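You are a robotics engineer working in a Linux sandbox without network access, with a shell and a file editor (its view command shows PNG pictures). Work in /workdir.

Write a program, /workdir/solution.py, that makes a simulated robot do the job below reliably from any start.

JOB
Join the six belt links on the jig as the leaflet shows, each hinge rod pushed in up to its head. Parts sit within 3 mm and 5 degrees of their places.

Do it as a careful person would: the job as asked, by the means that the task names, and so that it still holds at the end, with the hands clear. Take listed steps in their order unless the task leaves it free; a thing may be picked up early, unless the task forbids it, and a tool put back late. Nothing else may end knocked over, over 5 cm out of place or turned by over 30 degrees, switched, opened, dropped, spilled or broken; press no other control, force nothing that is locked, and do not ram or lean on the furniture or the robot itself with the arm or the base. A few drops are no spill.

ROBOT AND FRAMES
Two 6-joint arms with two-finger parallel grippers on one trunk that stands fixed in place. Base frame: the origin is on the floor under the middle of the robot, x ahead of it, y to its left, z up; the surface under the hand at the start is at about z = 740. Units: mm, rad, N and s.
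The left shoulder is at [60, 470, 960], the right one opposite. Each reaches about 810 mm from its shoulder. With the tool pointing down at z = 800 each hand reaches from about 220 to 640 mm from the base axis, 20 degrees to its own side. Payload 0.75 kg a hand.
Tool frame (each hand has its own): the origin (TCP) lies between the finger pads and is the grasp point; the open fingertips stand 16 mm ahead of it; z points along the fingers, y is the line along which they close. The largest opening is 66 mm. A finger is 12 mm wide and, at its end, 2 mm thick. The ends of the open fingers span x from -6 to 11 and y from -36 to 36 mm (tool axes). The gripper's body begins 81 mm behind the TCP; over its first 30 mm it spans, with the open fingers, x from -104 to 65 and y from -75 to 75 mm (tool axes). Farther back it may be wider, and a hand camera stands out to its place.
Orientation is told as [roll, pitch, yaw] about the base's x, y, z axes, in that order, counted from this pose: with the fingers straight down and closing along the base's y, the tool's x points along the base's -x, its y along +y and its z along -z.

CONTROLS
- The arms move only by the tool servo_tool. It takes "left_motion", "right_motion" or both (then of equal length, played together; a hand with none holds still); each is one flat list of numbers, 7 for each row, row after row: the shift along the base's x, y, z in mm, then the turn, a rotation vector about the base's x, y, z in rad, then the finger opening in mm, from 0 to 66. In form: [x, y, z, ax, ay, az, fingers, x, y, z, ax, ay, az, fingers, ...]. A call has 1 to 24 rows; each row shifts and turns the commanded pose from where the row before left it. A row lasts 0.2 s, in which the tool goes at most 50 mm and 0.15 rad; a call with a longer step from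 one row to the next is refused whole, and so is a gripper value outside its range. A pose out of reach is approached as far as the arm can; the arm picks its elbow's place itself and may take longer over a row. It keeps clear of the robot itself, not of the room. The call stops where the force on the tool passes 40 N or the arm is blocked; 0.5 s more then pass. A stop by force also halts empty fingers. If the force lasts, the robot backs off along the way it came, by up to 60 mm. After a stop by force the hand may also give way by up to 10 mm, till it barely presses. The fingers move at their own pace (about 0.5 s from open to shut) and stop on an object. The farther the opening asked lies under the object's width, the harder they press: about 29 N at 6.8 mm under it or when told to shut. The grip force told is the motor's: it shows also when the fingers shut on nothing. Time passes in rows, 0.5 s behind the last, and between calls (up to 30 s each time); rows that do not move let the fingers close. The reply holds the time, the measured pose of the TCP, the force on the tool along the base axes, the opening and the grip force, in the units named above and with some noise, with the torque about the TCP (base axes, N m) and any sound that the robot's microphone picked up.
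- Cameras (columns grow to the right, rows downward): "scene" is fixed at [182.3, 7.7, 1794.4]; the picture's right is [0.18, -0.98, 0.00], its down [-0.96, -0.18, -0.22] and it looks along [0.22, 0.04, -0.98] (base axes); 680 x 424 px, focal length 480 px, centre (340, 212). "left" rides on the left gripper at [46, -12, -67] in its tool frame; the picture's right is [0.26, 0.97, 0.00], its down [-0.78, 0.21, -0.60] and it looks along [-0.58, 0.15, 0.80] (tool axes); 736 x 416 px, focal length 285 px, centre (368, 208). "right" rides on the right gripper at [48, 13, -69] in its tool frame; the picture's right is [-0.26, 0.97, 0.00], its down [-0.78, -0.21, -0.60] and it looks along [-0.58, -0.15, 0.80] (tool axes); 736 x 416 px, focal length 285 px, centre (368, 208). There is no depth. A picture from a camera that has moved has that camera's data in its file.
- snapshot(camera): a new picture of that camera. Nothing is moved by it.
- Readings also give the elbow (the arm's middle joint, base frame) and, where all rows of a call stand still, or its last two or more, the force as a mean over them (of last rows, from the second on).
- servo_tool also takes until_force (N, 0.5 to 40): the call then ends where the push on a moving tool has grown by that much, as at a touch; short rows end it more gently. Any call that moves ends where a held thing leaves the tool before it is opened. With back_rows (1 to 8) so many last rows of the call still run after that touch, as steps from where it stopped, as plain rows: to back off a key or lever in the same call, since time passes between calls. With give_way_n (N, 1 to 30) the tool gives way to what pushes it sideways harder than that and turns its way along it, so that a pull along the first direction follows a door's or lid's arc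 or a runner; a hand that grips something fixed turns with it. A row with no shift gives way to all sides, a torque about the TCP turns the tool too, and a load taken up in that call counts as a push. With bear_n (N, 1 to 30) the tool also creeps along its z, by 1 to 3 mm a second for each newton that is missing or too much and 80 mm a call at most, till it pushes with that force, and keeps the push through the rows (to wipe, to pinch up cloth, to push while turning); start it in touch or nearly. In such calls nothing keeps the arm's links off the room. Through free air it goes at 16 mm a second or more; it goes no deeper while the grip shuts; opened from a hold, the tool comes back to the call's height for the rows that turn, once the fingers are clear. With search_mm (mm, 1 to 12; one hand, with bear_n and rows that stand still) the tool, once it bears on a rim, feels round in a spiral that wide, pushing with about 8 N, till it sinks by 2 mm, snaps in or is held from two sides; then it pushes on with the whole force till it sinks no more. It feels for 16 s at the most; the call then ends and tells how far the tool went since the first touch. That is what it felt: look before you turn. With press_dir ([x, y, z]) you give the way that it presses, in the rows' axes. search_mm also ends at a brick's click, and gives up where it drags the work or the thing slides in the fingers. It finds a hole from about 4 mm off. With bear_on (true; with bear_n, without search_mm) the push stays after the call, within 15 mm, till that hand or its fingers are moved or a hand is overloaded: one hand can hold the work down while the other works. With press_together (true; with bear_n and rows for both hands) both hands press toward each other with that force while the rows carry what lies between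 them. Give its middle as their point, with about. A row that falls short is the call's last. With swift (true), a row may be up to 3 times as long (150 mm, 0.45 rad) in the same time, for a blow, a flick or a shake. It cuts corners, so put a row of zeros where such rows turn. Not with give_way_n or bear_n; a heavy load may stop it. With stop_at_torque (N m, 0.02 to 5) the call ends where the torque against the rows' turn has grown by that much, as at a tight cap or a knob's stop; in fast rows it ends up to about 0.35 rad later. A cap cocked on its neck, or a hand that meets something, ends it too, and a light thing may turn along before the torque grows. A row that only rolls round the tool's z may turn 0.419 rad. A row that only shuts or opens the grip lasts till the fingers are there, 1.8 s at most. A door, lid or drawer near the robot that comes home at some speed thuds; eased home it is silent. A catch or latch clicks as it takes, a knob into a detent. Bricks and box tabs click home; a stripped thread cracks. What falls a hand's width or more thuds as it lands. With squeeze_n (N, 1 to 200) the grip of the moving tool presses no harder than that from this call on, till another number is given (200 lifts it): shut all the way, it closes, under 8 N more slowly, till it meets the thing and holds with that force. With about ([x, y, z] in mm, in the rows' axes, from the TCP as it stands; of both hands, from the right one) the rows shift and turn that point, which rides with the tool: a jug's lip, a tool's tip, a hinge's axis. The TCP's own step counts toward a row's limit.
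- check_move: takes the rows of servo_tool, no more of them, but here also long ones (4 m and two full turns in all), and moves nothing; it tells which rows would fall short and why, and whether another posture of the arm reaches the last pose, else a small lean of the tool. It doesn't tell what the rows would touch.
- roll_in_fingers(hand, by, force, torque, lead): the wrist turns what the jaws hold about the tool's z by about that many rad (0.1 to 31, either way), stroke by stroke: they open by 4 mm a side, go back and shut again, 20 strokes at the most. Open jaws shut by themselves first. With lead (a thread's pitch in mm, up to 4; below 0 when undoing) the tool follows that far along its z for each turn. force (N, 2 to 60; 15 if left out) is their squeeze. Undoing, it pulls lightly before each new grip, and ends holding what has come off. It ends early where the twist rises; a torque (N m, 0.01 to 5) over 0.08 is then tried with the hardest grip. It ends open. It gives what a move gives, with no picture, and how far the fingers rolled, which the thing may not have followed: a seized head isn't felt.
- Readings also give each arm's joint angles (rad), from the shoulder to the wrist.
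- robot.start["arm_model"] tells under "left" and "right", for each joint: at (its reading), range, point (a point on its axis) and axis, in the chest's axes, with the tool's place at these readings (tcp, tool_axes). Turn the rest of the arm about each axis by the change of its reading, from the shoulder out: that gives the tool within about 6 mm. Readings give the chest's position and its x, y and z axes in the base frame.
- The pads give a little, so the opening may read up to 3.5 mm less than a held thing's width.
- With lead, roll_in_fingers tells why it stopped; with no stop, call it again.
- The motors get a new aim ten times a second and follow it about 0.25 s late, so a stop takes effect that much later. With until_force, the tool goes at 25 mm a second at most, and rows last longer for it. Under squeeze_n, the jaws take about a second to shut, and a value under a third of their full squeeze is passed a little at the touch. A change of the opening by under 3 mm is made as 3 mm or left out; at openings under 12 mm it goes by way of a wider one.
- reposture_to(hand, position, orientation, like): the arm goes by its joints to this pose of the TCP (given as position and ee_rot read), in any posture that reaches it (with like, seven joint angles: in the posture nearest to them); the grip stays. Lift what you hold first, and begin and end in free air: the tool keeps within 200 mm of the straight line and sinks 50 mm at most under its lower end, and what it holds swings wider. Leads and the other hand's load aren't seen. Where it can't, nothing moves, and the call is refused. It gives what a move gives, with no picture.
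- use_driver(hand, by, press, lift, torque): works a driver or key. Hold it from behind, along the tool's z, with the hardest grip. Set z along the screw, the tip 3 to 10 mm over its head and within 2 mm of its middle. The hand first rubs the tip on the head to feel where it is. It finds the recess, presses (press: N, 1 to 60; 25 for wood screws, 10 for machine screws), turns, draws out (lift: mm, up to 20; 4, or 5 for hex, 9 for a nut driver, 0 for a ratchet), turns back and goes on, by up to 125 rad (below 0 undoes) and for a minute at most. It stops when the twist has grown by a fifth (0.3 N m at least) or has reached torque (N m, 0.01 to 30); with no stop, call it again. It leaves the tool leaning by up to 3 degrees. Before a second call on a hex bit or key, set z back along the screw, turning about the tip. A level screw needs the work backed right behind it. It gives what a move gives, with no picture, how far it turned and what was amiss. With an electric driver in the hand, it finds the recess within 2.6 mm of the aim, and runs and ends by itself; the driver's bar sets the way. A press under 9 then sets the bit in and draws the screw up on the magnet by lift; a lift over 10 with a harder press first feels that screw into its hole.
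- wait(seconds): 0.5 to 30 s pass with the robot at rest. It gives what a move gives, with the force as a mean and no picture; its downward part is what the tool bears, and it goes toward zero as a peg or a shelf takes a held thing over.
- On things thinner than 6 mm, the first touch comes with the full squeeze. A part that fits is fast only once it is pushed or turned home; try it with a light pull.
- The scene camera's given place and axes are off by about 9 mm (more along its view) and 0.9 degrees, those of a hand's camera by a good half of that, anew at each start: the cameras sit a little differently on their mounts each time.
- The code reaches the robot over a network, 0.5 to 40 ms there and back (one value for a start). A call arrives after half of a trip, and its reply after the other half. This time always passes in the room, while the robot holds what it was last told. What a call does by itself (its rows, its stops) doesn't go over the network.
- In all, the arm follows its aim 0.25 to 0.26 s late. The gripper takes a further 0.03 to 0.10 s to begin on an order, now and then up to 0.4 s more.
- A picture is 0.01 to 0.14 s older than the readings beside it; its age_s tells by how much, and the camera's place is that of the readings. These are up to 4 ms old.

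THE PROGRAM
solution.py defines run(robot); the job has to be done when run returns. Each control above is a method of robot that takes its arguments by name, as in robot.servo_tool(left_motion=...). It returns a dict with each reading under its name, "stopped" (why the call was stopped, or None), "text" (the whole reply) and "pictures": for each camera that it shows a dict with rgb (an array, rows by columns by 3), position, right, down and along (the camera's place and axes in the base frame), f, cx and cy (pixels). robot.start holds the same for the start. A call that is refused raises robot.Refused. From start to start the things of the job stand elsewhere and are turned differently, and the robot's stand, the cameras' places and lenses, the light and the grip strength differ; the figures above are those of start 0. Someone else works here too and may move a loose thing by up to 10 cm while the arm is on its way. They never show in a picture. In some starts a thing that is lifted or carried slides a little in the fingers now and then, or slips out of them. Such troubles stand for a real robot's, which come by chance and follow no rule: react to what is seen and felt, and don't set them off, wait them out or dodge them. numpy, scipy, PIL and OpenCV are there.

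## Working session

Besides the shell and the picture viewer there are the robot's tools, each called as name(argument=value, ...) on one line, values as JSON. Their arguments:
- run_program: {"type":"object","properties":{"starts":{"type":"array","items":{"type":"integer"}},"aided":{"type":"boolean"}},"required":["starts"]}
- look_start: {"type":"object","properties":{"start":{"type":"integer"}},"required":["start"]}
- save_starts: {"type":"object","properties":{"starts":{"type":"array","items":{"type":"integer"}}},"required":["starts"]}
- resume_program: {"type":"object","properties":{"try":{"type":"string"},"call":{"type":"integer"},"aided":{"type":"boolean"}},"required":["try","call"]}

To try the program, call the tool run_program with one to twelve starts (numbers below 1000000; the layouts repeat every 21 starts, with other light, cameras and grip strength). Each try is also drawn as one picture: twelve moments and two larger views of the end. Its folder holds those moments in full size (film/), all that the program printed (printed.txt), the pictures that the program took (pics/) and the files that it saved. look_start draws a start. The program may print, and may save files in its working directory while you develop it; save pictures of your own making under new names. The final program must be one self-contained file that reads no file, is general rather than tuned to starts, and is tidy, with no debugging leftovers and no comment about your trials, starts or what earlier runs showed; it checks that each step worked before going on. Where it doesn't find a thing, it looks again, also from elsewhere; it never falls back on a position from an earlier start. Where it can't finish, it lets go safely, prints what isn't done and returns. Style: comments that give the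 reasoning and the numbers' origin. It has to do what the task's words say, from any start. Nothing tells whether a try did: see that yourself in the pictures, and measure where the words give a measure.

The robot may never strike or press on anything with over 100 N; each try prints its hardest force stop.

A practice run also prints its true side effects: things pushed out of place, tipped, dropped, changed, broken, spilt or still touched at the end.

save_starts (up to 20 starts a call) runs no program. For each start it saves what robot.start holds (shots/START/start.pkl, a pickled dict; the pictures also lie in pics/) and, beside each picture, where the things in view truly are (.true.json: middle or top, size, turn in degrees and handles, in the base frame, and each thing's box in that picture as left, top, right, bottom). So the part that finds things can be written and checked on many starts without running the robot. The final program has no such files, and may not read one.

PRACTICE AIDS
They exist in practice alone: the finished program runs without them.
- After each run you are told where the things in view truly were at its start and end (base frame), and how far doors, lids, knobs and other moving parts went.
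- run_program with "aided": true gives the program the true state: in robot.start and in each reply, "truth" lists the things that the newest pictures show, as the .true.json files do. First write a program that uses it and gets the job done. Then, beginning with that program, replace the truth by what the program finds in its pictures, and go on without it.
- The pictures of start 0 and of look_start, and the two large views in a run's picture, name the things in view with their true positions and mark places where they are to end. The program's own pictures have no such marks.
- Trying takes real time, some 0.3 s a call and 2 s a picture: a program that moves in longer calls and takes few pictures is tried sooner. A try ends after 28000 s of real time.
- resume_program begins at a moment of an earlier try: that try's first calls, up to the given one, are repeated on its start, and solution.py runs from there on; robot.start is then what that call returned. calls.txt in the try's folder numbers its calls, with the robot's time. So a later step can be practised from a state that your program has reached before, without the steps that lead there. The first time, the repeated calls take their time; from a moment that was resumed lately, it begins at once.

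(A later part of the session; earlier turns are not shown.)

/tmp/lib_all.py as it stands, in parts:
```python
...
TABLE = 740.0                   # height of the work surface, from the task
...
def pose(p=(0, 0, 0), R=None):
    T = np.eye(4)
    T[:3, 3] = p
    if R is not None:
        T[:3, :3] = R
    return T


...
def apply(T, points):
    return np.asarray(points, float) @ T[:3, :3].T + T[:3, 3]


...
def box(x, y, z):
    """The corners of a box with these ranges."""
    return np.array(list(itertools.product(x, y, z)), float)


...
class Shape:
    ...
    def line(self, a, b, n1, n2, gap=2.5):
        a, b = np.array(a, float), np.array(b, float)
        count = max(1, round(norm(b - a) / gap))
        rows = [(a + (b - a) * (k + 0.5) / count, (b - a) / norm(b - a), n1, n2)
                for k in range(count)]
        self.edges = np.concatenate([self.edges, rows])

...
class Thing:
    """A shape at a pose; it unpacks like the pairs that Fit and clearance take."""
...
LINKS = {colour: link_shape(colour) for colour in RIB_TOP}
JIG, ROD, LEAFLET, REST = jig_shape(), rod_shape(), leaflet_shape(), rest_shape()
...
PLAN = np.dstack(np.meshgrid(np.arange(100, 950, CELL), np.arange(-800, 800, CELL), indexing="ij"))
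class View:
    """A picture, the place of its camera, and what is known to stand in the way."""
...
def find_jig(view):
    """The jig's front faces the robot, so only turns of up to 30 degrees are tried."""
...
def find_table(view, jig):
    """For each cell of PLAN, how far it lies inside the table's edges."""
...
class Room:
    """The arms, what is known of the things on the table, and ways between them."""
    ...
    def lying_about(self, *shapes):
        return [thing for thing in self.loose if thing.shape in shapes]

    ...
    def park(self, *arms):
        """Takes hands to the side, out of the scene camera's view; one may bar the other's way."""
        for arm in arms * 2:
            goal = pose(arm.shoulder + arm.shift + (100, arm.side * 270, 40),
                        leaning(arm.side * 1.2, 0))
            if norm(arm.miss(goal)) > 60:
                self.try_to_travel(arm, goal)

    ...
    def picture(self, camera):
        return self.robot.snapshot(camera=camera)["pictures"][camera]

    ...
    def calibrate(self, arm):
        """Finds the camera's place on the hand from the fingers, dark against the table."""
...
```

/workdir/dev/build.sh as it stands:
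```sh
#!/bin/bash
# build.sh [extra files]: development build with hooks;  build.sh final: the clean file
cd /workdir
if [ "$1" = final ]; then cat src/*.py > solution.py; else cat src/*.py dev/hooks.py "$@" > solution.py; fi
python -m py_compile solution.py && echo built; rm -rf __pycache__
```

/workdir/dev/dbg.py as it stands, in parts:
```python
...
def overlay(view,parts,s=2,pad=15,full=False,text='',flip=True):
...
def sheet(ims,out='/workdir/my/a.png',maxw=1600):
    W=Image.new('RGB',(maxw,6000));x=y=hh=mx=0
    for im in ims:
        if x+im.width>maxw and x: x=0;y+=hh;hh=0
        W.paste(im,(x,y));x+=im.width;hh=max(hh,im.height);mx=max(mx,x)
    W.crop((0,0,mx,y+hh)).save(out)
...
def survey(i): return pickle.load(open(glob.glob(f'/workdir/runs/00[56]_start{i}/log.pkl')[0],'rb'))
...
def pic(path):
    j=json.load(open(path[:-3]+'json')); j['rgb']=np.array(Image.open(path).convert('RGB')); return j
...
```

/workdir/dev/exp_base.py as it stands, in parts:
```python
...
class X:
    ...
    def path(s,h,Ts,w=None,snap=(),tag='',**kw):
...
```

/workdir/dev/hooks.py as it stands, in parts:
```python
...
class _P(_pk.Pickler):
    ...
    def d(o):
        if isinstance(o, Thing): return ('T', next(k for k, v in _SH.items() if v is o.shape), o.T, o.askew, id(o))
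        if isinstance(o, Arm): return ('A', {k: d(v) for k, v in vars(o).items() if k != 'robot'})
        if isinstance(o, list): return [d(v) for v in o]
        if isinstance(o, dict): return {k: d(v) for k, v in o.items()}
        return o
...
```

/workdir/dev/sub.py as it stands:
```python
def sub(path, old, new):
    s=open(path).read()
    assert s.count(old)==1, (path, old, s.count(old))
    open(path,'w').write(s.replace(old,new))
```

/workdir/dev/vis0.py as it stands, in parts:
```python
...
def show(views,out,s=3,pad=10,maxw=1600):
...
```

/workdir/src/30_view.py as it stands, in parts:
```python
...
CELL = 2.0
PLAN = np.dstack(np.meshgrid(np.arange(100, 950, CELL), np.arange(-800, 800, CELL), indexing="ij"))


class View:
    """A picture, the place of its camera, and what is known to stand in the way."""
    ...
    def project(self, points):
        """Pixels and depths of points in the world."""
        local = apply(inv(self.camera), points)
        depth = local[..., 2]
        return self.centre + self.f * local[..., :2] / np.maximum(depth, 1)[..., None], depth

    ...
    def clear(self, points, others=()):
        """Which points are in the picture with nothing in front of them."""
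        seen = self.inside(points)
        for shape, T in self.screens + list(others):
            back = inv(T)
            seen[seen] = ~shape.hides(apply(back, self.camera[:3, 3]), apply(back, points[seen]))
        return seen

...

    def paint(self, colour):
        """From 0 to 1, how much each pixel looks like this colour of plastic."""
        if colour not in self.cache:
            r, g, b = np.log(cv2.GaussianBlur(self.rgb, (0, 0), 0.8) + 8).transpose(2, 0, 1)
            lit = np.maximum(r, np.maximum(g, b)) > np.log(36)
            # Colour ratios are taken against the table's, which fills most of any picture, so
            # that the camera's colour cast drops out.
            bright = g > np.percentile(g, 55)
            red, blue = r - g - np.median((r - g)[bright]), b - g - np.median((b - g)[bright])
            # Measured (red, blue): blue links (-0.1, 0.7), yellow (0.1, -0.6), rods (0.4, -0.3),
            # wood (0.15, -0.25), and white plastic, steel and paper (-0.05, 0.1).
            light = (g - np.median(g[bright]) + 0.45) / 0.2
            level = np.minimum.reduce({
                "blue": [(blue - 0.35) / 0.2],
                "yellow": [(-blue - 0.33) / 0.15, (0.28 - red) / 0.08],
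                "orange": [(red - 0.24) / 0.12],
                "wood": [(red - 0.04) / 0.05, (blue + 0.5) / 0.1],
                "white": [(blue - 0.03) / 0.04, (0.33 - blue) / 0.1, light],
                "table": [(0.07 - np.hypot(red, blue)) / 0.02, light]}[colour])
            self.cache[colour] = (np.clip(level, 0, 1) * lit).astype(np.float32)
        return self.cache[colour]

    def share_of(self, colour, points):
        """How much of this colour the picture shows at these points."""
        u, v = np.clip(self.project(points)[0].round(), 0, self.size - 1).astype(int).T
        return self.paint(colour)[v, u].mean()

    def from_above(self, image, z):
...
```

View /workdir/my/a.png

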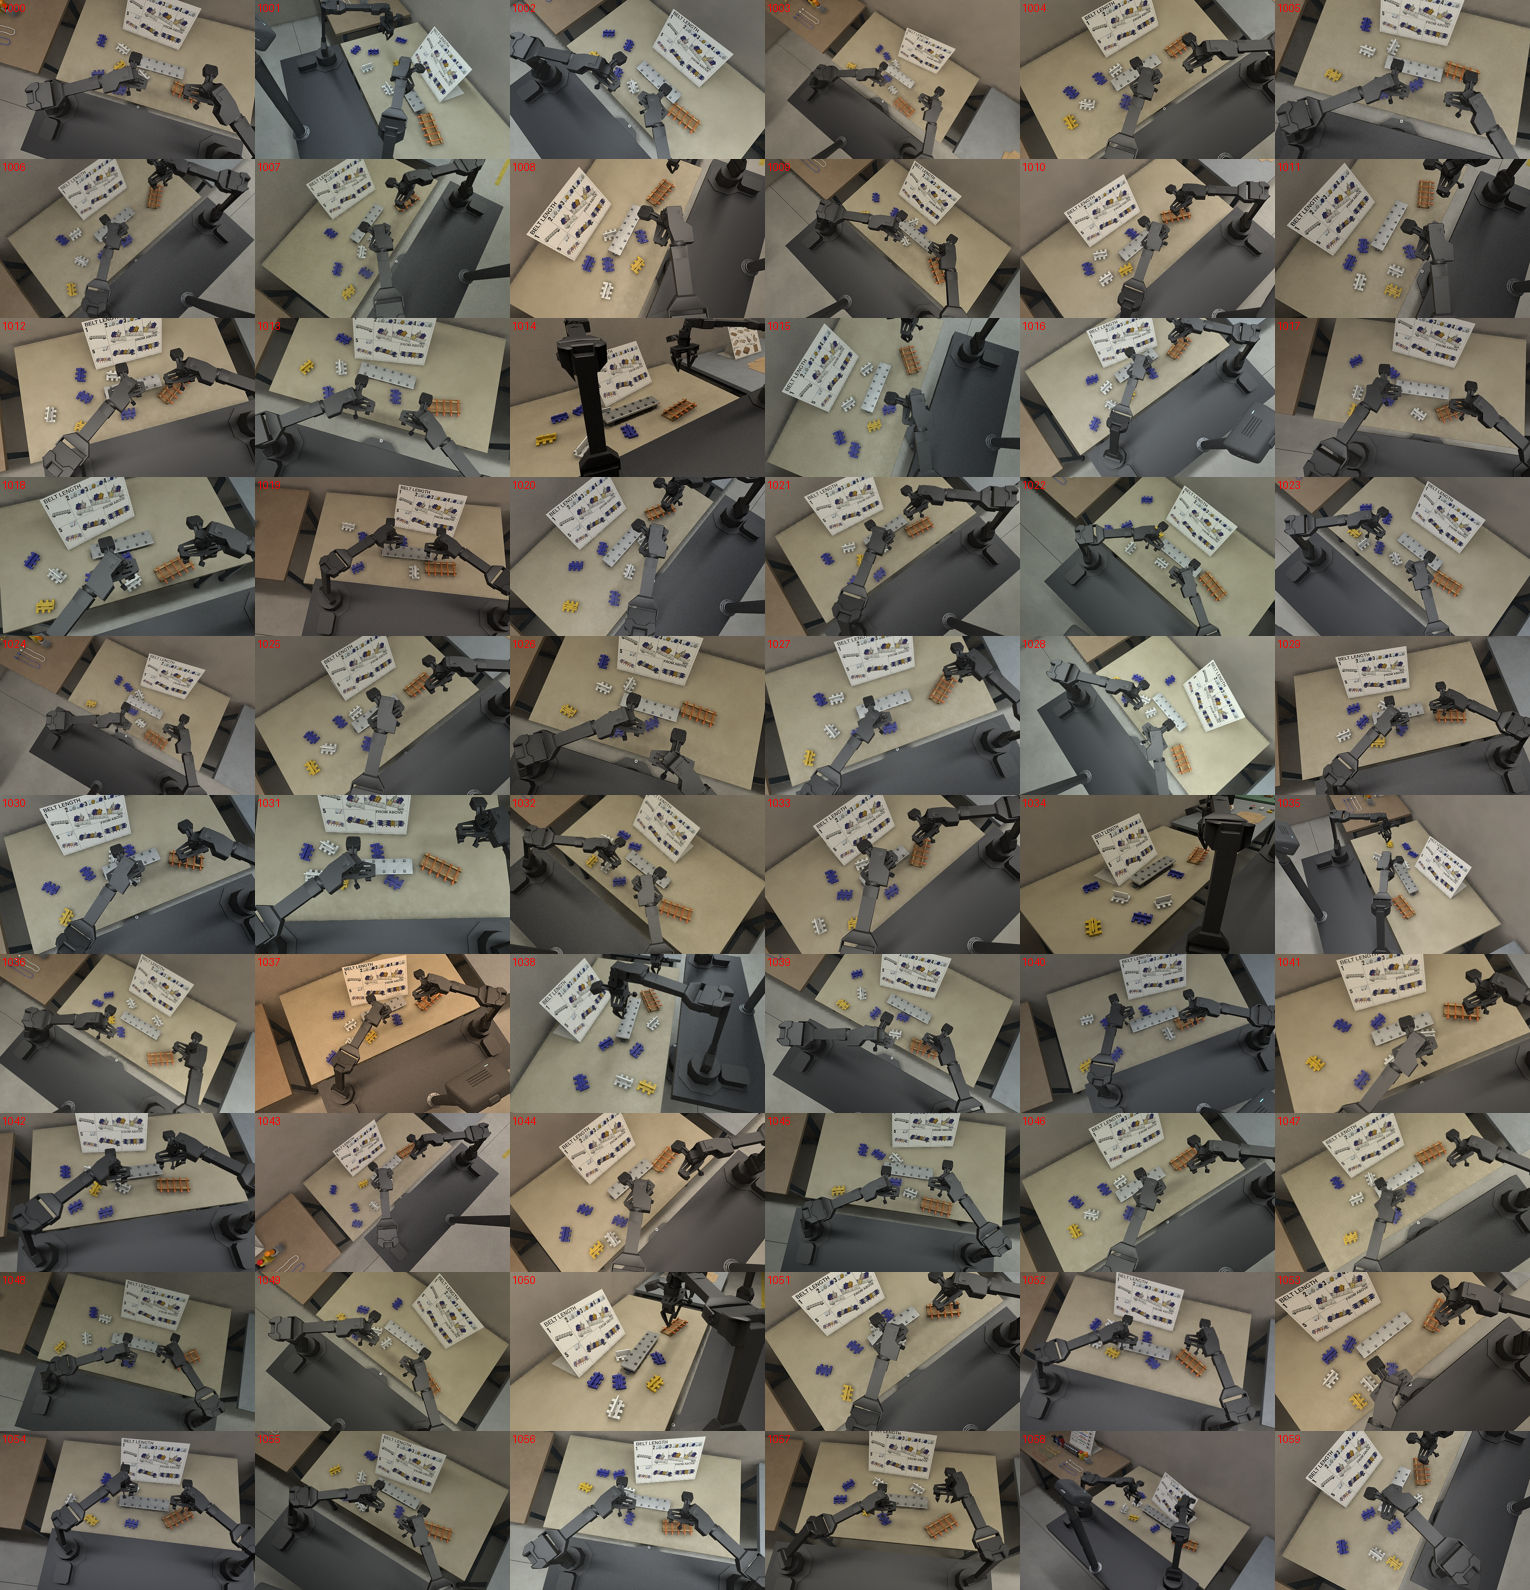

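```bash
cd /workdir && cp -r src my/src_019 && python - <<'E'
import sys; sys.path.insert(0,'dev')
from sub import sub
sub('src/30_view.py','''PLAN = np.dstack(np.meshgrid(np.arange(100, 950, CELL), np.arange(-800, 800, CELL), indexing="ij"))
''','''PLAN = np.dstack(np.meshgrid(np.arange(100, 950, CELL), np.arange(-800, 800, CELL), indexing="ij"))
# Points in the middle of the table, before the robot; most of them are bare.
TABLE_MIDDLE = box(np.arange(280, 620, 10), np.arange(-420, 420, 10), [TABLE])
''')
sub('src/30_view.py','''    def paint(self, colour):
        """From 0 to 1, how much each pixel looks like this colour of plastic."""
        if colour not in self.cache:
            r, g, b = np.log(cv2.GaussianBlur(self.rgb, (0, 0), 0.8) + 8).transpose(2, 0, 1)
            lit = np.maximum(r, np.maximum(g, b)) > np.log(36)
            # Colour ratios are taken against the table's, which fills most of any picture, so
            # that the camera's colour cast drops out.
            bright = g > np.percentile(g, 55)
            red, blue = r - g - np.median((r - g)[bright]), b - g - np.median((b - g)[bright])
            # Measured (red, blue): blue links (-0.1, 0.7), yellow (0.1, -0.6), rods (0.4, -0.3),
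            # wood (0.15, -0.25), and white plastic, steel and paper (-0.05, 0.1).
            light = (g - np.median(g[bright]) + 0.45) / 0.2
''','''    def pixels(self, image, points):
        """What an image of this view has where these points show."""
        u, v = np.clip(self.project(points)[0].round(), 0, self.size - 1).astype(int).T
        return image[v, u]

    def hues(self):
        """Logarithms of red to green, of blue to green and of green, and where there is light.

        They are taken against the bare table's, so that the camera's colour cast drops out.
        """
        if "hues" not in self.cache:
            logs = np.log(cv2.GaussianBlur(self.rgb, (0, 0), 0.8) + 8)
            hues = np.dstack([logs[..., 0] - logs[..., 1], logs[..., 2] - logs[..., 1], logs[..., 1]])
            bare = TABLE_MIDDLE[self.clear(TABLE_MIDDLE)]
            table = self.pixels(hues, bare) if len(bare) > 60 else hues.reshape(-1, 3)
            table = table[table[:, 2] >= np.percentile(table[:, 2], 35)]    # no arms or shadows
            self.cache["hues"] = (*(hues - np.median(table, 0)).transpose(2, 0, 1),
                                  logs.max(2) > np.log(36))
        return self.cache["hues"]

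    def paint(self, colour):
        """From 0 to 1, how much each pixel looks like this colour of plastic."""
        if colour not in self.cache:
            red, blue, green, lit = self.hues()
            # Measured (red, blue): blue links (-0.1, 0.7), yellow (0.1, -0.6), rods (0.4, -0.3),
            # wood (0.15, -0.25), and white plastic, steel and paper (-0.05, 0.1).
            light = (green + 0.45) / 0.2
''')
sub('src/30_view.py','''        u, v = np.clip(self.project(points)[0].round(), 0, self.size - 1).astype(int).T
        return self.paint(colour)[v, u].mean()
''','''        return self.pixels(self.paint(colour), points).mean()
''')
E
cat > dev/exp_park.py <<'E'
def dev_run(robot):
    room = Room(robot)
    for arm in room.arms: room.calibrate(arm)
    room.park(*room.arms)
    room.picture("scene")
E
dev/build.sh dev/exp_park.py
```

```text
built
```

run_program(starts=[1014,1034,1050,1038,1058,1001,1035,1003,1024,1043])

```text
start 1014: the program ran to its end; ended at 29 s after 12 calls; force stops 0; side effects: none; picture: runs/023_start1014/film.png
truly, at the start (base frame, mm): blue belt link middle [360.0, 200.0, 754.0], turned 78.0 degrees; white flight link middle [546.0, 243.0, 765.0], turned -9.0 degrees; blue belt link middle [665.0, 329.0, 754.0], turned 25.0 degrees; yellow marker link middle [527.0, 541.0, 754.0], turned -16.0 degrees; white flight link middle [369.0, 426.0, 765.0], turned 37.0 degrees; blue belt link middle [654.0, 444.0, 754.0], turned -3.0 degrees; hinge rod middle [339.0, -44.0, 769.0], turned -81.0 degrees; hinge rod middle [345.0, -84.0, 769.0], turned -81.0 degrees; hinge rod middle [351.0, -123.0, 769.0], turned -81.0 degrees; hinge rod middle [357.0, -163.0, 769.0], turned -81.0 degrees; hinge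 rod middle [363.0, -202.0, 769.0], turned -81.0 degrees; notched rod rest middle [360.0, -122.0, 755.0], turned -81.0 degrees
truly, at the end (base frame, mm): blue belt link middle [360.0, 200.0, 754.0], turned 78.0 degrees; white flight link middle [546.0, 243.0, 765.0], turned -9.0 degrees; blue belt link middle [665.0, 329.0, 754.0], turned 25.0 degrees; yellow marker link middle [527.0, 541.0, 754.0], turned -16.0 degrees; white flight link middle [369.0, 426.0, 765.0], turned 37.0 degrees; blue belt link middle [654.0, 444.0, 754.0], turned -3.0 degrees; hinge rod middle [339.0, -44.0, 769.0], turned -81.0 degrees; hinge rod middle [345.0, -84.0, 769.0], turned -81.0 degrees; hinge rod middle [351.0, -123.0, 769.0], turned -81.0 degrees; hinge rod middle [357.0, -163.0, 769.0], turned -81.0 degrees; hinge rod middle [363.0, -202.0, 769.0], turned -81.0 degrees

start 1034: the program ran to its end; ended at 32 s after 12 calls; force stops 0; side effects: none; picture: runs/023_start1034/film.png
truly, at the start (base frame, mm): blue belt link middle [479.0, -19.0, 754.0], turned 102.0 degrees; white flight link middle [384.0, 222.0, 765.0], turned 152.0 degrees; blue belt link middle [391.0, 361.0, 754.0], turned 116.0 degrees; yellow marker link middle [509.0, 540.0, 754.0], turned 60.0 degrees; white flight link middle [559.0, 340.0, 765.0], turned 113.0 degrees; blue belt link middle [746.0, 387.0, 754.0], turned -14.0 degrees; hinge rod middle [470.0, -218.0, 769.0], turned -76.0 degrees; hinge rod middle [479.0, -257.0, 769.0], turned -76.0 degrees; hinge rod middle [489.0, -296.0, 769.0], turned -76.0 degrees; hinge rod middle [498.0, -335.0, 769.0], turned -76.0 degrees; hinge rod middle [507.0, -374.0, 769.0], turned -76.0 degrees; notched rod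 rest middle [498.0, -294.0, 755.0], turned -76.0 degrees
truly, at the end (base frame, mm): white flight link middle [384.0, 222.0, 765.0], turned 152.0 degrees; blue belt link middle [391.0, 361.0, 754.0], turned 116.0 degrees; yellow marker link middle [509.0, 540.0, 754.0], turned 60.0 degrees; white flight link middle [559.0, 340.0, 765.0], turned 113.0 degrees; blue belt link middle [746.0, 387.0, 754.0], turned -14.0 degrees

start 1050: the program ran to its end; ended at 33 s after 13 calls; force stops 0; side effects: none; picture: runs/023_start1050/film.png
truly, at the start (base frame, mm): blue belt link middle [590.0, 338.0, 754.0], turned -174.0 degrees; white flight link middle [424.0, 423.0, 765.0], turned 11.0 degrees; blue belt link middle [384.0, 58.0, 754.0], turned -138.0 degrees; yellow marker link middle [331.0, 224.0, 754.0], turned -14.0 degrees; white flight link middle [559.0, 129.0, 765.0], turned -48.0 degrees; blue belt link middle [486.0, 294.0, 754.0], turned -145.0 degrees; hinge rod middle [415.0, -193.0, 769.0], turned -103.0 degrees; hinge rod middle [406.0, -232.0, 769.0], turned -103.0 degrees; hinge rod middle [396.0, -271.0, 769.0], turned -103.0 degrees; hinge rod middle [387.0, -310.0, 769.0], turned -103.0 degrees; hinge rod middle [378.0, -349.0, 769.0], turned -103.0 degrees; notched rod rest middle [406.0, -273.0, 755.0], turned -103.0 degrees
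truly, at the end (base frame, mm): blue belt link middle [590.0, 338.0, 754.0], turned -174.0 degrees; white flight link middle [424.0, 423.0, 765.0], turned 11.0 degrees; blue belt link middle [384.0, 58.0, 754.0], turned -138.0 degrees; yellow marker link middle [331.0, 224.0, 754.0], turned -14.0 degrees; white flight link middle [559.0, 129.0, 765.0], turned -48.0 degrees; blue belt link middle [486.0, 294.0, 754.0], turned -145.0 degrees; hinge rod middle [415.0, -193.0, 769.0], turned -103.0 degrees; hinge rod middle [406.0, -232.0, 769.0], turned -103.0 degrees; hinge rod middle [396.0, -271.0, 769.0], turned -103.0 degrees; hinge rod middle [387.0, -310.0, 769.0], turned -103.0 degrees; hinge rod middle [378.0, -349.0, 769.0], turned -103.0 degrees

start 1038: the program ran to its end; ended at 29 s after 12 calls; force stops 0; side effects: none; picture: runs/023_start1038/film.png
truly, at the start (base frame, mm): blue belt link middle [388.0, 367.0, 754.0], turned -25.0 degrees; white flight link middle [410.0, 560.0, 765.0], turned -98.0 degrees; blue belt link middle [569.0, 362.0, 754.0], turned -38.0 degrees; yellow marker link middle [294.0, 563.0, 754.0], turned 78.0 degrees; white flight link middle [330.0, 161.0, 765.0], turned -28.0 degrees; blue belt link middle [617.0, 610.0, 754.0], turned 37.0 degrees; hinge rod middle [343.0, 25.0, 769.0], turned -62.0 degrees; hinge rod middle [362.0, -10.0, 769.0], turned -62.0 degrees; hinge rod middle [381.0, -45.0, 769.0], turned -62.0 degrees; hinge rod middle [400.0, -80.0, 769.0], turned -62.0 degrees; hinge rod middle [419.0, -115.0, 769.0], turned -62.0 degrees; notched rod rest middle [389.0, -40.0, 755.0], turned -62.0 degrees; leaflet middle [785.0, 165.0, 873.0], turned -98.0 degrees
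truly, at the end (base frame, mm): blue belt link middle [388.0, 367.0, 754.0], turned -25.0 degrees; white flight link middle [410.0, 560.0, 765.0], turned -98.0 degrees; blue belt link middle [569.0, 362.0, 754.0], turned -38.0 degrees; yellow marker link middle [294.0, 563.0, 754.0], turned 78.0 degrees; white flight link middle [330.0, 161.0, 765.0], turned -28.0 degrees; blue belt link middle [617.0, 610.0, 754.0], turned 37.0 degrees; hinge rod middle [343.0, 25.0, 769.0], turned -62.0 degrees; hinge rod middle [362.0, -10.0, 769.0], turned -62.0 degrees; hinge rod middle [381.0, -45.0, 769.0], turned -62.0 degrees; hinge rod middle [400.0, -80.0, 769.0], turned -62.0 degrees; hinge rod middle [419.0, -115.0, 769.0], turned -62.0 degrees; spares box lid flap middle [425.0, -981.0, 741.0], turned to 0.0 degrees (shut 90.0, open 0.0)
truly, parts that move: spares box lid flap turns from 90 (shut) to 0 (open) degrees: 0 at the start, 0 to 0 on the way, 0 at the end

start 1058: the program ran to its end; ended at 31 s after 12 calls; force stops 0; side effects: none; picture: runs/023_start1058/film.png
truly, at the start (base frame, mm): blue belt link middle [377.0, -47.0, 754.0], turned 78.0 degrees; white flight link middle [483.0, 267.0, 765.0], turned -169.0 degrees; blue belt link middle [321.0, 470.0, 754.0], turned -150.0 degrees; yellow marker link middle [339.0, 172.0, 754.0], turned 23.0 degrees; white flight link middle [355.0, 306.0, 765.0], turned 115.0 degrees; blue belt link middle [589.0, 313.0, 754.0], turned 161.0 degrees; hinge rod middle [392.0, -251.0, 769.0], turned -72.0 degrees; hinge rod middle [404.0, -289.0, 769.0], turned -72.0 degrees; hinge rod middle [417.0, -327.0, 769.0], turned -72.0 degrees; hinge rod middle [429.0, -365.0, 769.0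], turned -72.0 degrees; hinge rod middle [441.0, -403.0, 769.0], turned -72.0 degrees; notched rod rest middle [426.0, -324.0, 755.0], turned -72.0 degrees; leaflet middle [661.0, -24.0, 873.0], turned -103.0 degrees
truly, at the end (base frame, mm): blue belt link middle [377.0, -47.0, 754.0], turned 78.0 degrees; white flight link middle [483.0, 267.0, 765.0], turned -169.0 degrees; blue belt link middle [321.0, 470.0, 754.0], turned -150.0 degrees; yellow marker link middle [339.0, 172.0, 754.0], turned 23.0 degrees; white flight link middle [355.0, 306.0, 765.0], turned 115.0 degrees; blue belt link middle [589.0, 313.0, 754.0], turned 161.0 degrees; hinge rod middle [429.0, -365.0, 769.0], turned -72.0 degrees; hinge rod middle [441.0, -403.0, 769.0], turned -72.0 degrees

start 1001: the program ran to its end; ended at 29 s after 12 calls; force stops 0; side effects: none; picture: runs/023_start1001/film.png
truly, at the start (base frame, mm): blue belt link middle [299.0, 583.0, 754.0], turned 125.0 degrees; white flight link middle [311.0, 368.0, 765.0], turned 93.0 degrees; blue belt link middle [419.0, 507.0, 754.0], turned 69.0 degrees; yellow marker link middle [531.0, 305.0, 754.0], turned 160.0 degrees; white flight link middle [373.0, 132.0, 765.0], turned 2.0 degrees; blue belt link middle [677.0, 542.0, 754.0], turned -142.0 degrees; hinge rod middle [492.0, -147.0, 769.0], turned -101.0 degrees; hinge rod middle [484.0, -187.0, 769.0], turned -101.0 degrees; hinge rod middle [476.0, -226.0, 769.0], turned -101.0 degrees; hinge rod middle [469.0, -265.0, 769.0], turned -101.0 degrees; hinge rod middle [461.0, -305.0, 769.0], turned -101.0 degrees; notched rod rest middle [486.0, -228.0, 755.0], turned -101.0 degrees; leaflet middle [740.0, 117.0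, 873.0], turned -92.0 degrees
truly, at the end (base frame, mm): blue belt link middle [299.0, 583.0, 754.0], turned 125.0 degrees; white flight link middle [311.0, 368.0, 765.0], turned 93.0 degrees; blue belt link middle [419.0, 507.0, 754.0], turned 69.0 degrees; yellow marker link middle [531.0, 305.0, 754.0], turned 160.0 degrees; white flight link middle [373.0, 132.0, 765.0], turned 2.0 degrees; blue belt link middle [677.0, 542.0, 754.0], turned -142.0 degrees; hinge rod middle [492.0, -147.0, 769.0], turned -101.0 degrees; hinge rod middle [484.0, -187.0, 769.0], turned -101.0 degrees; hinge rod middle [476.0, -226.0, 769.0], turned -101.0 degrees; hinge rod middle [469.0, -265.0, 769.0], turned -101.0 degrees; hinge rod middle [461.0, -305.0, 769.0], turned -101.0 degrees

start 1035: the program ran to its end; ended at 30 s after 12 calls; force stops 0; side effects: none; picture: runs/023_start1035/film.png
truly, at the start (base frame, mm): blue belt link middle [360.0, 200.0, 754.0], turned 78.0 degrees; white flight link middle [546.0, 243.0, 765.0], turned -9.0 degrees; blue belt link middle [665.0, 329.0, 754.0], turned 25.0 degrees; yellow marker link middle [527.0, 541.0, 754.0], turned -16.0 degrees; white flight link middle [369.0, 426.0, 765.0], turned 37.0 degrees; blue belt link middle [654.0, 444.0, 754.0], turned -3.0 degrees; hinge rod middle [339.0, -44.0, 769.0], turned -81.0 degrees; hinge rod middle [345.0, -84.0, 769.0], turned -81.0 degrees; hinge rod middle [351.0, -123.0, 769.0], turned -81.0 degrees; hinge rod middle [357.0, -163.0, 769.0], turned -81.0 degrees; hinge rod middle [363.0, -202.0, 769.0], turned -81.0 degrees; notched rod rest middle [360.0, -122.0, 755.0], turned -81.0 degrees
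truly, at the end (base frame, mm): blue belt link middle [360.0, 200.0, 754.0], turned 78.0 degrees; white flight link middle [546.0, 243.0, 765.0], turned -9.0 degrees; blue belt link middle [665.0, 329.0, 754.0], turned 25.0 degrees; yellow marker link middle [527.0, 541.0, 754.0], turned -16.0 degrees; white flight link middle [369.0, 426.0, 765.0], turned 37.0 degrees; blue belt link middle [654.0, 444.0, 754.0], turned -3.0 degrees; hinge rod middle [339.0, -44.0, 769.0], turned -81.0 degrees; hinge rod middle [345.0, -84.0, 769.0], turned -81.0 degrees; hinge rod middle [351.0, -123.0, 769.0], turned -81.0 degrees; hinge rod middle [357.0, -163.0, 769.0], turned -81.0 degrees; hinge rod middle [363.0, -202.0, 769.0], turned -81.0 degrees

start 1003: the program ran to its end; ended at 30 s after 12 calls; force stops 0; side effects: none; picture: runs/023_start1003/film.png
truly, at the start (base frame, mm): blue belt link middle [449.0, 34.0, 754.0], turned 2.0 degrees; white flight link middle [613.0, 51.0, 765.0], turned 140.0 degrees; blue belt link middle [628.0, 176.0, 754.0], turned -30.0 degrees; yellow marker link middle [336.0, 397.0, 754.0], turned -166.0 degrees; white flight link middle [389.0, -76.0, 765.0], turned 166.0 degrees; blue belt link middle [646.0, 287.0, 754.0], turned -94.0 degrees; hinge rod middle [330.0, -175.0, 769.0], turned -95.0 degrees; hinge rod middle [326.0, -214.0, 769.0], turned -95.0 degrees; hinge rod middle [323.0, -254.0, 769.0], turned -95.0 degrees; hinge rod middle [319.0, -294.0, 769.0], turned -95.0 degrees; hinge rod middle [315.0, -334.0, 769.0], turned -95.0 degrees; notched rod rest middle [332.0, -255.0, 755.0], turned -95.0 degrees
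truly, at the end (base frame, mm): blue belt link middle [449.0, 34.0, 754.0], turned 2.0 degrees; white flight link middle [613.0, 51.0, 765.0], turned 140.0 degrees; blue belt link middle [628.0, 176.0, 754.0], turned -30.0 degrees; yellow marker link middle [336.0, 397.0, 754.0], turned -166.0 degrees; white flight link middle [389.0, -76.0, 765.0], turned 166.0 degrees; blue belt link middle [646.0, 287.0, 754.0], turned -94.0 degrees; hinge rod middle [330.0, -175.0, 769.0], turned -95.0 degrees; hinge rod middle [326.0, -214.0, 769.0], turned -95.0 degrees; hinge rod middle [323.0, -254.0, 769.0], turned -95.0 degrees; hinge rod middle [319.0, -294.0, 769.0], turned -95.0 degrees; hinge rod middle [315.0, -334.0, 769.0], turned -95.0 degrees

start 1024: the program ran to its end; ended at 31 s after 12 calls; force stops 0; side effects: none; picture: runs/023_start1024/film.png
truly, at the start (base frame, mm): blue belt link middle [449.0, 34.0, 754.0], turned 2.0 degrees; white flight link middle [613.0, 51.0, 765.0], turned 140.0 degrees; blue belt link middle [628.0, 176.0, 754.0], turned -30.0 degrees; yellow marker link middle [336.0, 397.0, 754.0], turned -166.0 degrees; white flight link middle [389.0, -76.0, 765.0], turned 166.0 degrees; blue belt link middle [646.0, 287.0, 754.0], turned -94.0 degrees; hinge rod middle [330.0, -175.0, 769.0], turned -95.0 degrees; hinge rod middle [326.0, -214.0, 769.0], turned -95.0 degrees; hinge rod middle [323.0, -254.0, 769.0], turned -95.0 degrees; hinge rod middle [319.0, -294.0, 769.0], turned -95.0 degrees; hinge rod middle [315.0, -334.0, 769.0], turned -95.0 degrees; notched rod rest middle [332.0, -255.0, 755.0], turned -95.0 degrees
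truly, at the end (base frame, mm): blue belt link middle [449.0, 34.0, 754.0], turned 2.0 degrees; white flight link middle [613.0, 51.0, 765.0], turned 140.0 degrees; blue belt link middle [628.0, 176.0, 754.0], turned -30.0 degrees; yellow marker link middle [336.0, 397.0, 754.0], turned -166.0 degrees; white flight link middle [389.0, -76.0, 765.0], turned 166.0 degrees; blue belt link middle [646.0, 287.0, 754.0], turned -94.0 degrees; hinge rod middle [330.0, -175.0, 769.0], turned -95.0 degrees; hinge rod middle [326.0, -214.0, 769.0], turned -95.0 degrees; hinge rod middle [323.0, -254.0, 769.0], turned -95.0 degrees; hinge rod middle [319.0, -294.0, 769.0], turned -95.0 degrees; hinge rod middle [315.0, -334.0, 769.0], turned -95.0 degrees

start 1043: the program ran to its end; ended at 32 s after 12 calls; force stops 0; side effects: none; picture: runs/023_start1043/film.png
truly, at the start (base frame, mm): blue belt link middle [299.0, 583.0, 754.0], turned 125.0 degrees; white flight link middle [311.0, 368.0, 765.0], turned 93.0 degrees; blue belt link middle [419.0, 507.0, 754.0], turned 69.0 degrees; yellow marker link middle [531.0, 305.0, 754.0], turned 160.0 degrees; white flight link middle [373.0, 132.0, 765.0], turned 2.0 degrees; blue belt link middle [677.0, 542.0, 754.0], turned -142.0 degrees; hinge rod middle [492.0, -147.0, 769.0], turned -101.0 degrees; hinge rod middle [484.0, -187.0, 769.0], turned -101.0 degrees; hinge rod middle [476.0, -226.0, 769.0], turned -101.0 degrees; hinge rod middle [469.0, -265.0, 769.0], turned -101.0 degrees; hinge rod middle [461.0, -305.0, 769.0], turned -101.0 degrees; notched rod rest middle [486.0, -228.0, 755.0], turned -101.0 degrees
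truly, at the end (base frame, mm): blue belt link middle [299.0, 583.0, 754.0], turned 125.0 degrees; white flight link middle [311.0, 368.0, 765.0], turned 93.0 degrees; blue belt link middle [419.0, 507.0, 754.0], turned 69.0 degrees; yellow marker link middle [531.0, 305.0, 754.0], turned 160.0 degrees; white flight link middle [373.0, 132.0, 765.0], turned 2.0 degrees; blue belt link middle [677.0, 542.0, 754.0], turned -142.0 degrees; hinge rod middle [492.0, -147.0, 769.0], turned -101.0 degrees; hinge rod middle [484.0, -187.0, 769.0], turned -101.0 degrees; hinge rod middle [476.0, -226.0, 769.0], turned -101.0 degrees; hinge rod middle [469.0, -265.0, 769.0], turned -101.0 degrees; hinge rod middle [461.0, -305.0, 769.0], turned -101.0 degrees
```

```bash
cd /workdir && cat > dev/survey_test.py <<'E'
import sys,os; sys.path.insert(0,'dev')
from dbg import *
import dbg
def do(path):
    view=View(pic(path)); t0=time.time()
    jig=find_jig(view)
    if jig is None: return view,[], 'NO JIG', None
    room=Room.__new__(Room); room.jig=Thing(JIG,jig); room.table=find_table(view,jig); room.leaflet=[];room.rest=[];room.belt=[];room.hinged={};room.spotted=[];room.ghosts=[];room.arms=[]
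    room.park=lambda *a:None; room.picture=lambda c:pic(path)
    room.survey()
    txt=' '.join(f'{c[0]}{len(room.lying_about(s))}' for c,s in [*LINKS.items(),('r',ROD)])+f' leaflet{len(room.leaflet)} rest{len(room.rest)} table {(room.table>0).sum()*4/1e6:.2f}'
    return view,room.things(),txt,room
if __name__=='__main__':
    ims=[]
    for r in sys.argv[1:]:
        ps=sorted(glob.glob(r+'/pics/*scene.png')); p=ps[min(1,len(ps)-1)]
        view,things,txt,room=do(p); print(r,txt,flush=True)
        im=overlay(view,[tuple(t) for t in things if len(t.shape.edges)] or [(JIG,pose())],s=1,full=True,text=r+' '+txt,flip=False); d=ImageDraw.Draw(im)
        if room:
            c=cv2.findContours((room.table>0).astype('u1'),cv2.RETR_EXTERNAL,cv2.CHAIN_APPROX_SIMPLE)[0]
            if c:
                P=PLAN[c[0][:,0,1],c[0][:,0,0]]; uv=view.project(np.c_[P,np.full(len(P),TABLE)])[0]; d.line([tuple(x) for x in uv]+[tuple(uv[0])],fill='yellow')
            for t in room.rest:
                uv=view.project(apply(t.T,[(-100,-40,15),(100,-40,15),(100,40,15),(-100,40,15),(-100,-40,15)]))[0]; d.line([tuple(x) for x in uv],fill='blue')
        ims.append(im)
    sheet(ims[:12],maxw=1400)
E
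python dev/survey_test.py runs/023_start1014 runs/023_start1034 runs/023_start1050 runs/023_start1038 runs/023_start1058 runs/023_start1001 runs/023_start1035 runs/023_start1003 runs/023_start1024 runs/023_start1043
```

```text
runs/023_start1014 b3 y1 w1 r5 leaflet1 rest1 table 0.43
runs/023_start1034 NO JIG
runs/023_start1050 b3 y1 w1 r4 leaflet1 rest1 table 0.81
runs/023_start1038 b3 y1 w2 r5 leaflet1 rest1 table 0.90
runs/023_start1058 b3 y1 w2 r2 leaflet1 rest1 table 0.84
runs/023_start1001 b3 y1 w2 r5 leaflet1 rest1 table 0.82
runs/023_start1035 b3 y1 w2 r5 leaflet1 rest1 table 0.94
runs/023_start1003 b3 y1 w2 r5 leaflet1 rest1 table 0.88
runs/023_start1024 b3 y1 w2 r5 leaflet1 rest1 table 0.90
runs/023_start1043 b3 y1 w2 r5 leaflet1 rest1 table 0.90
```

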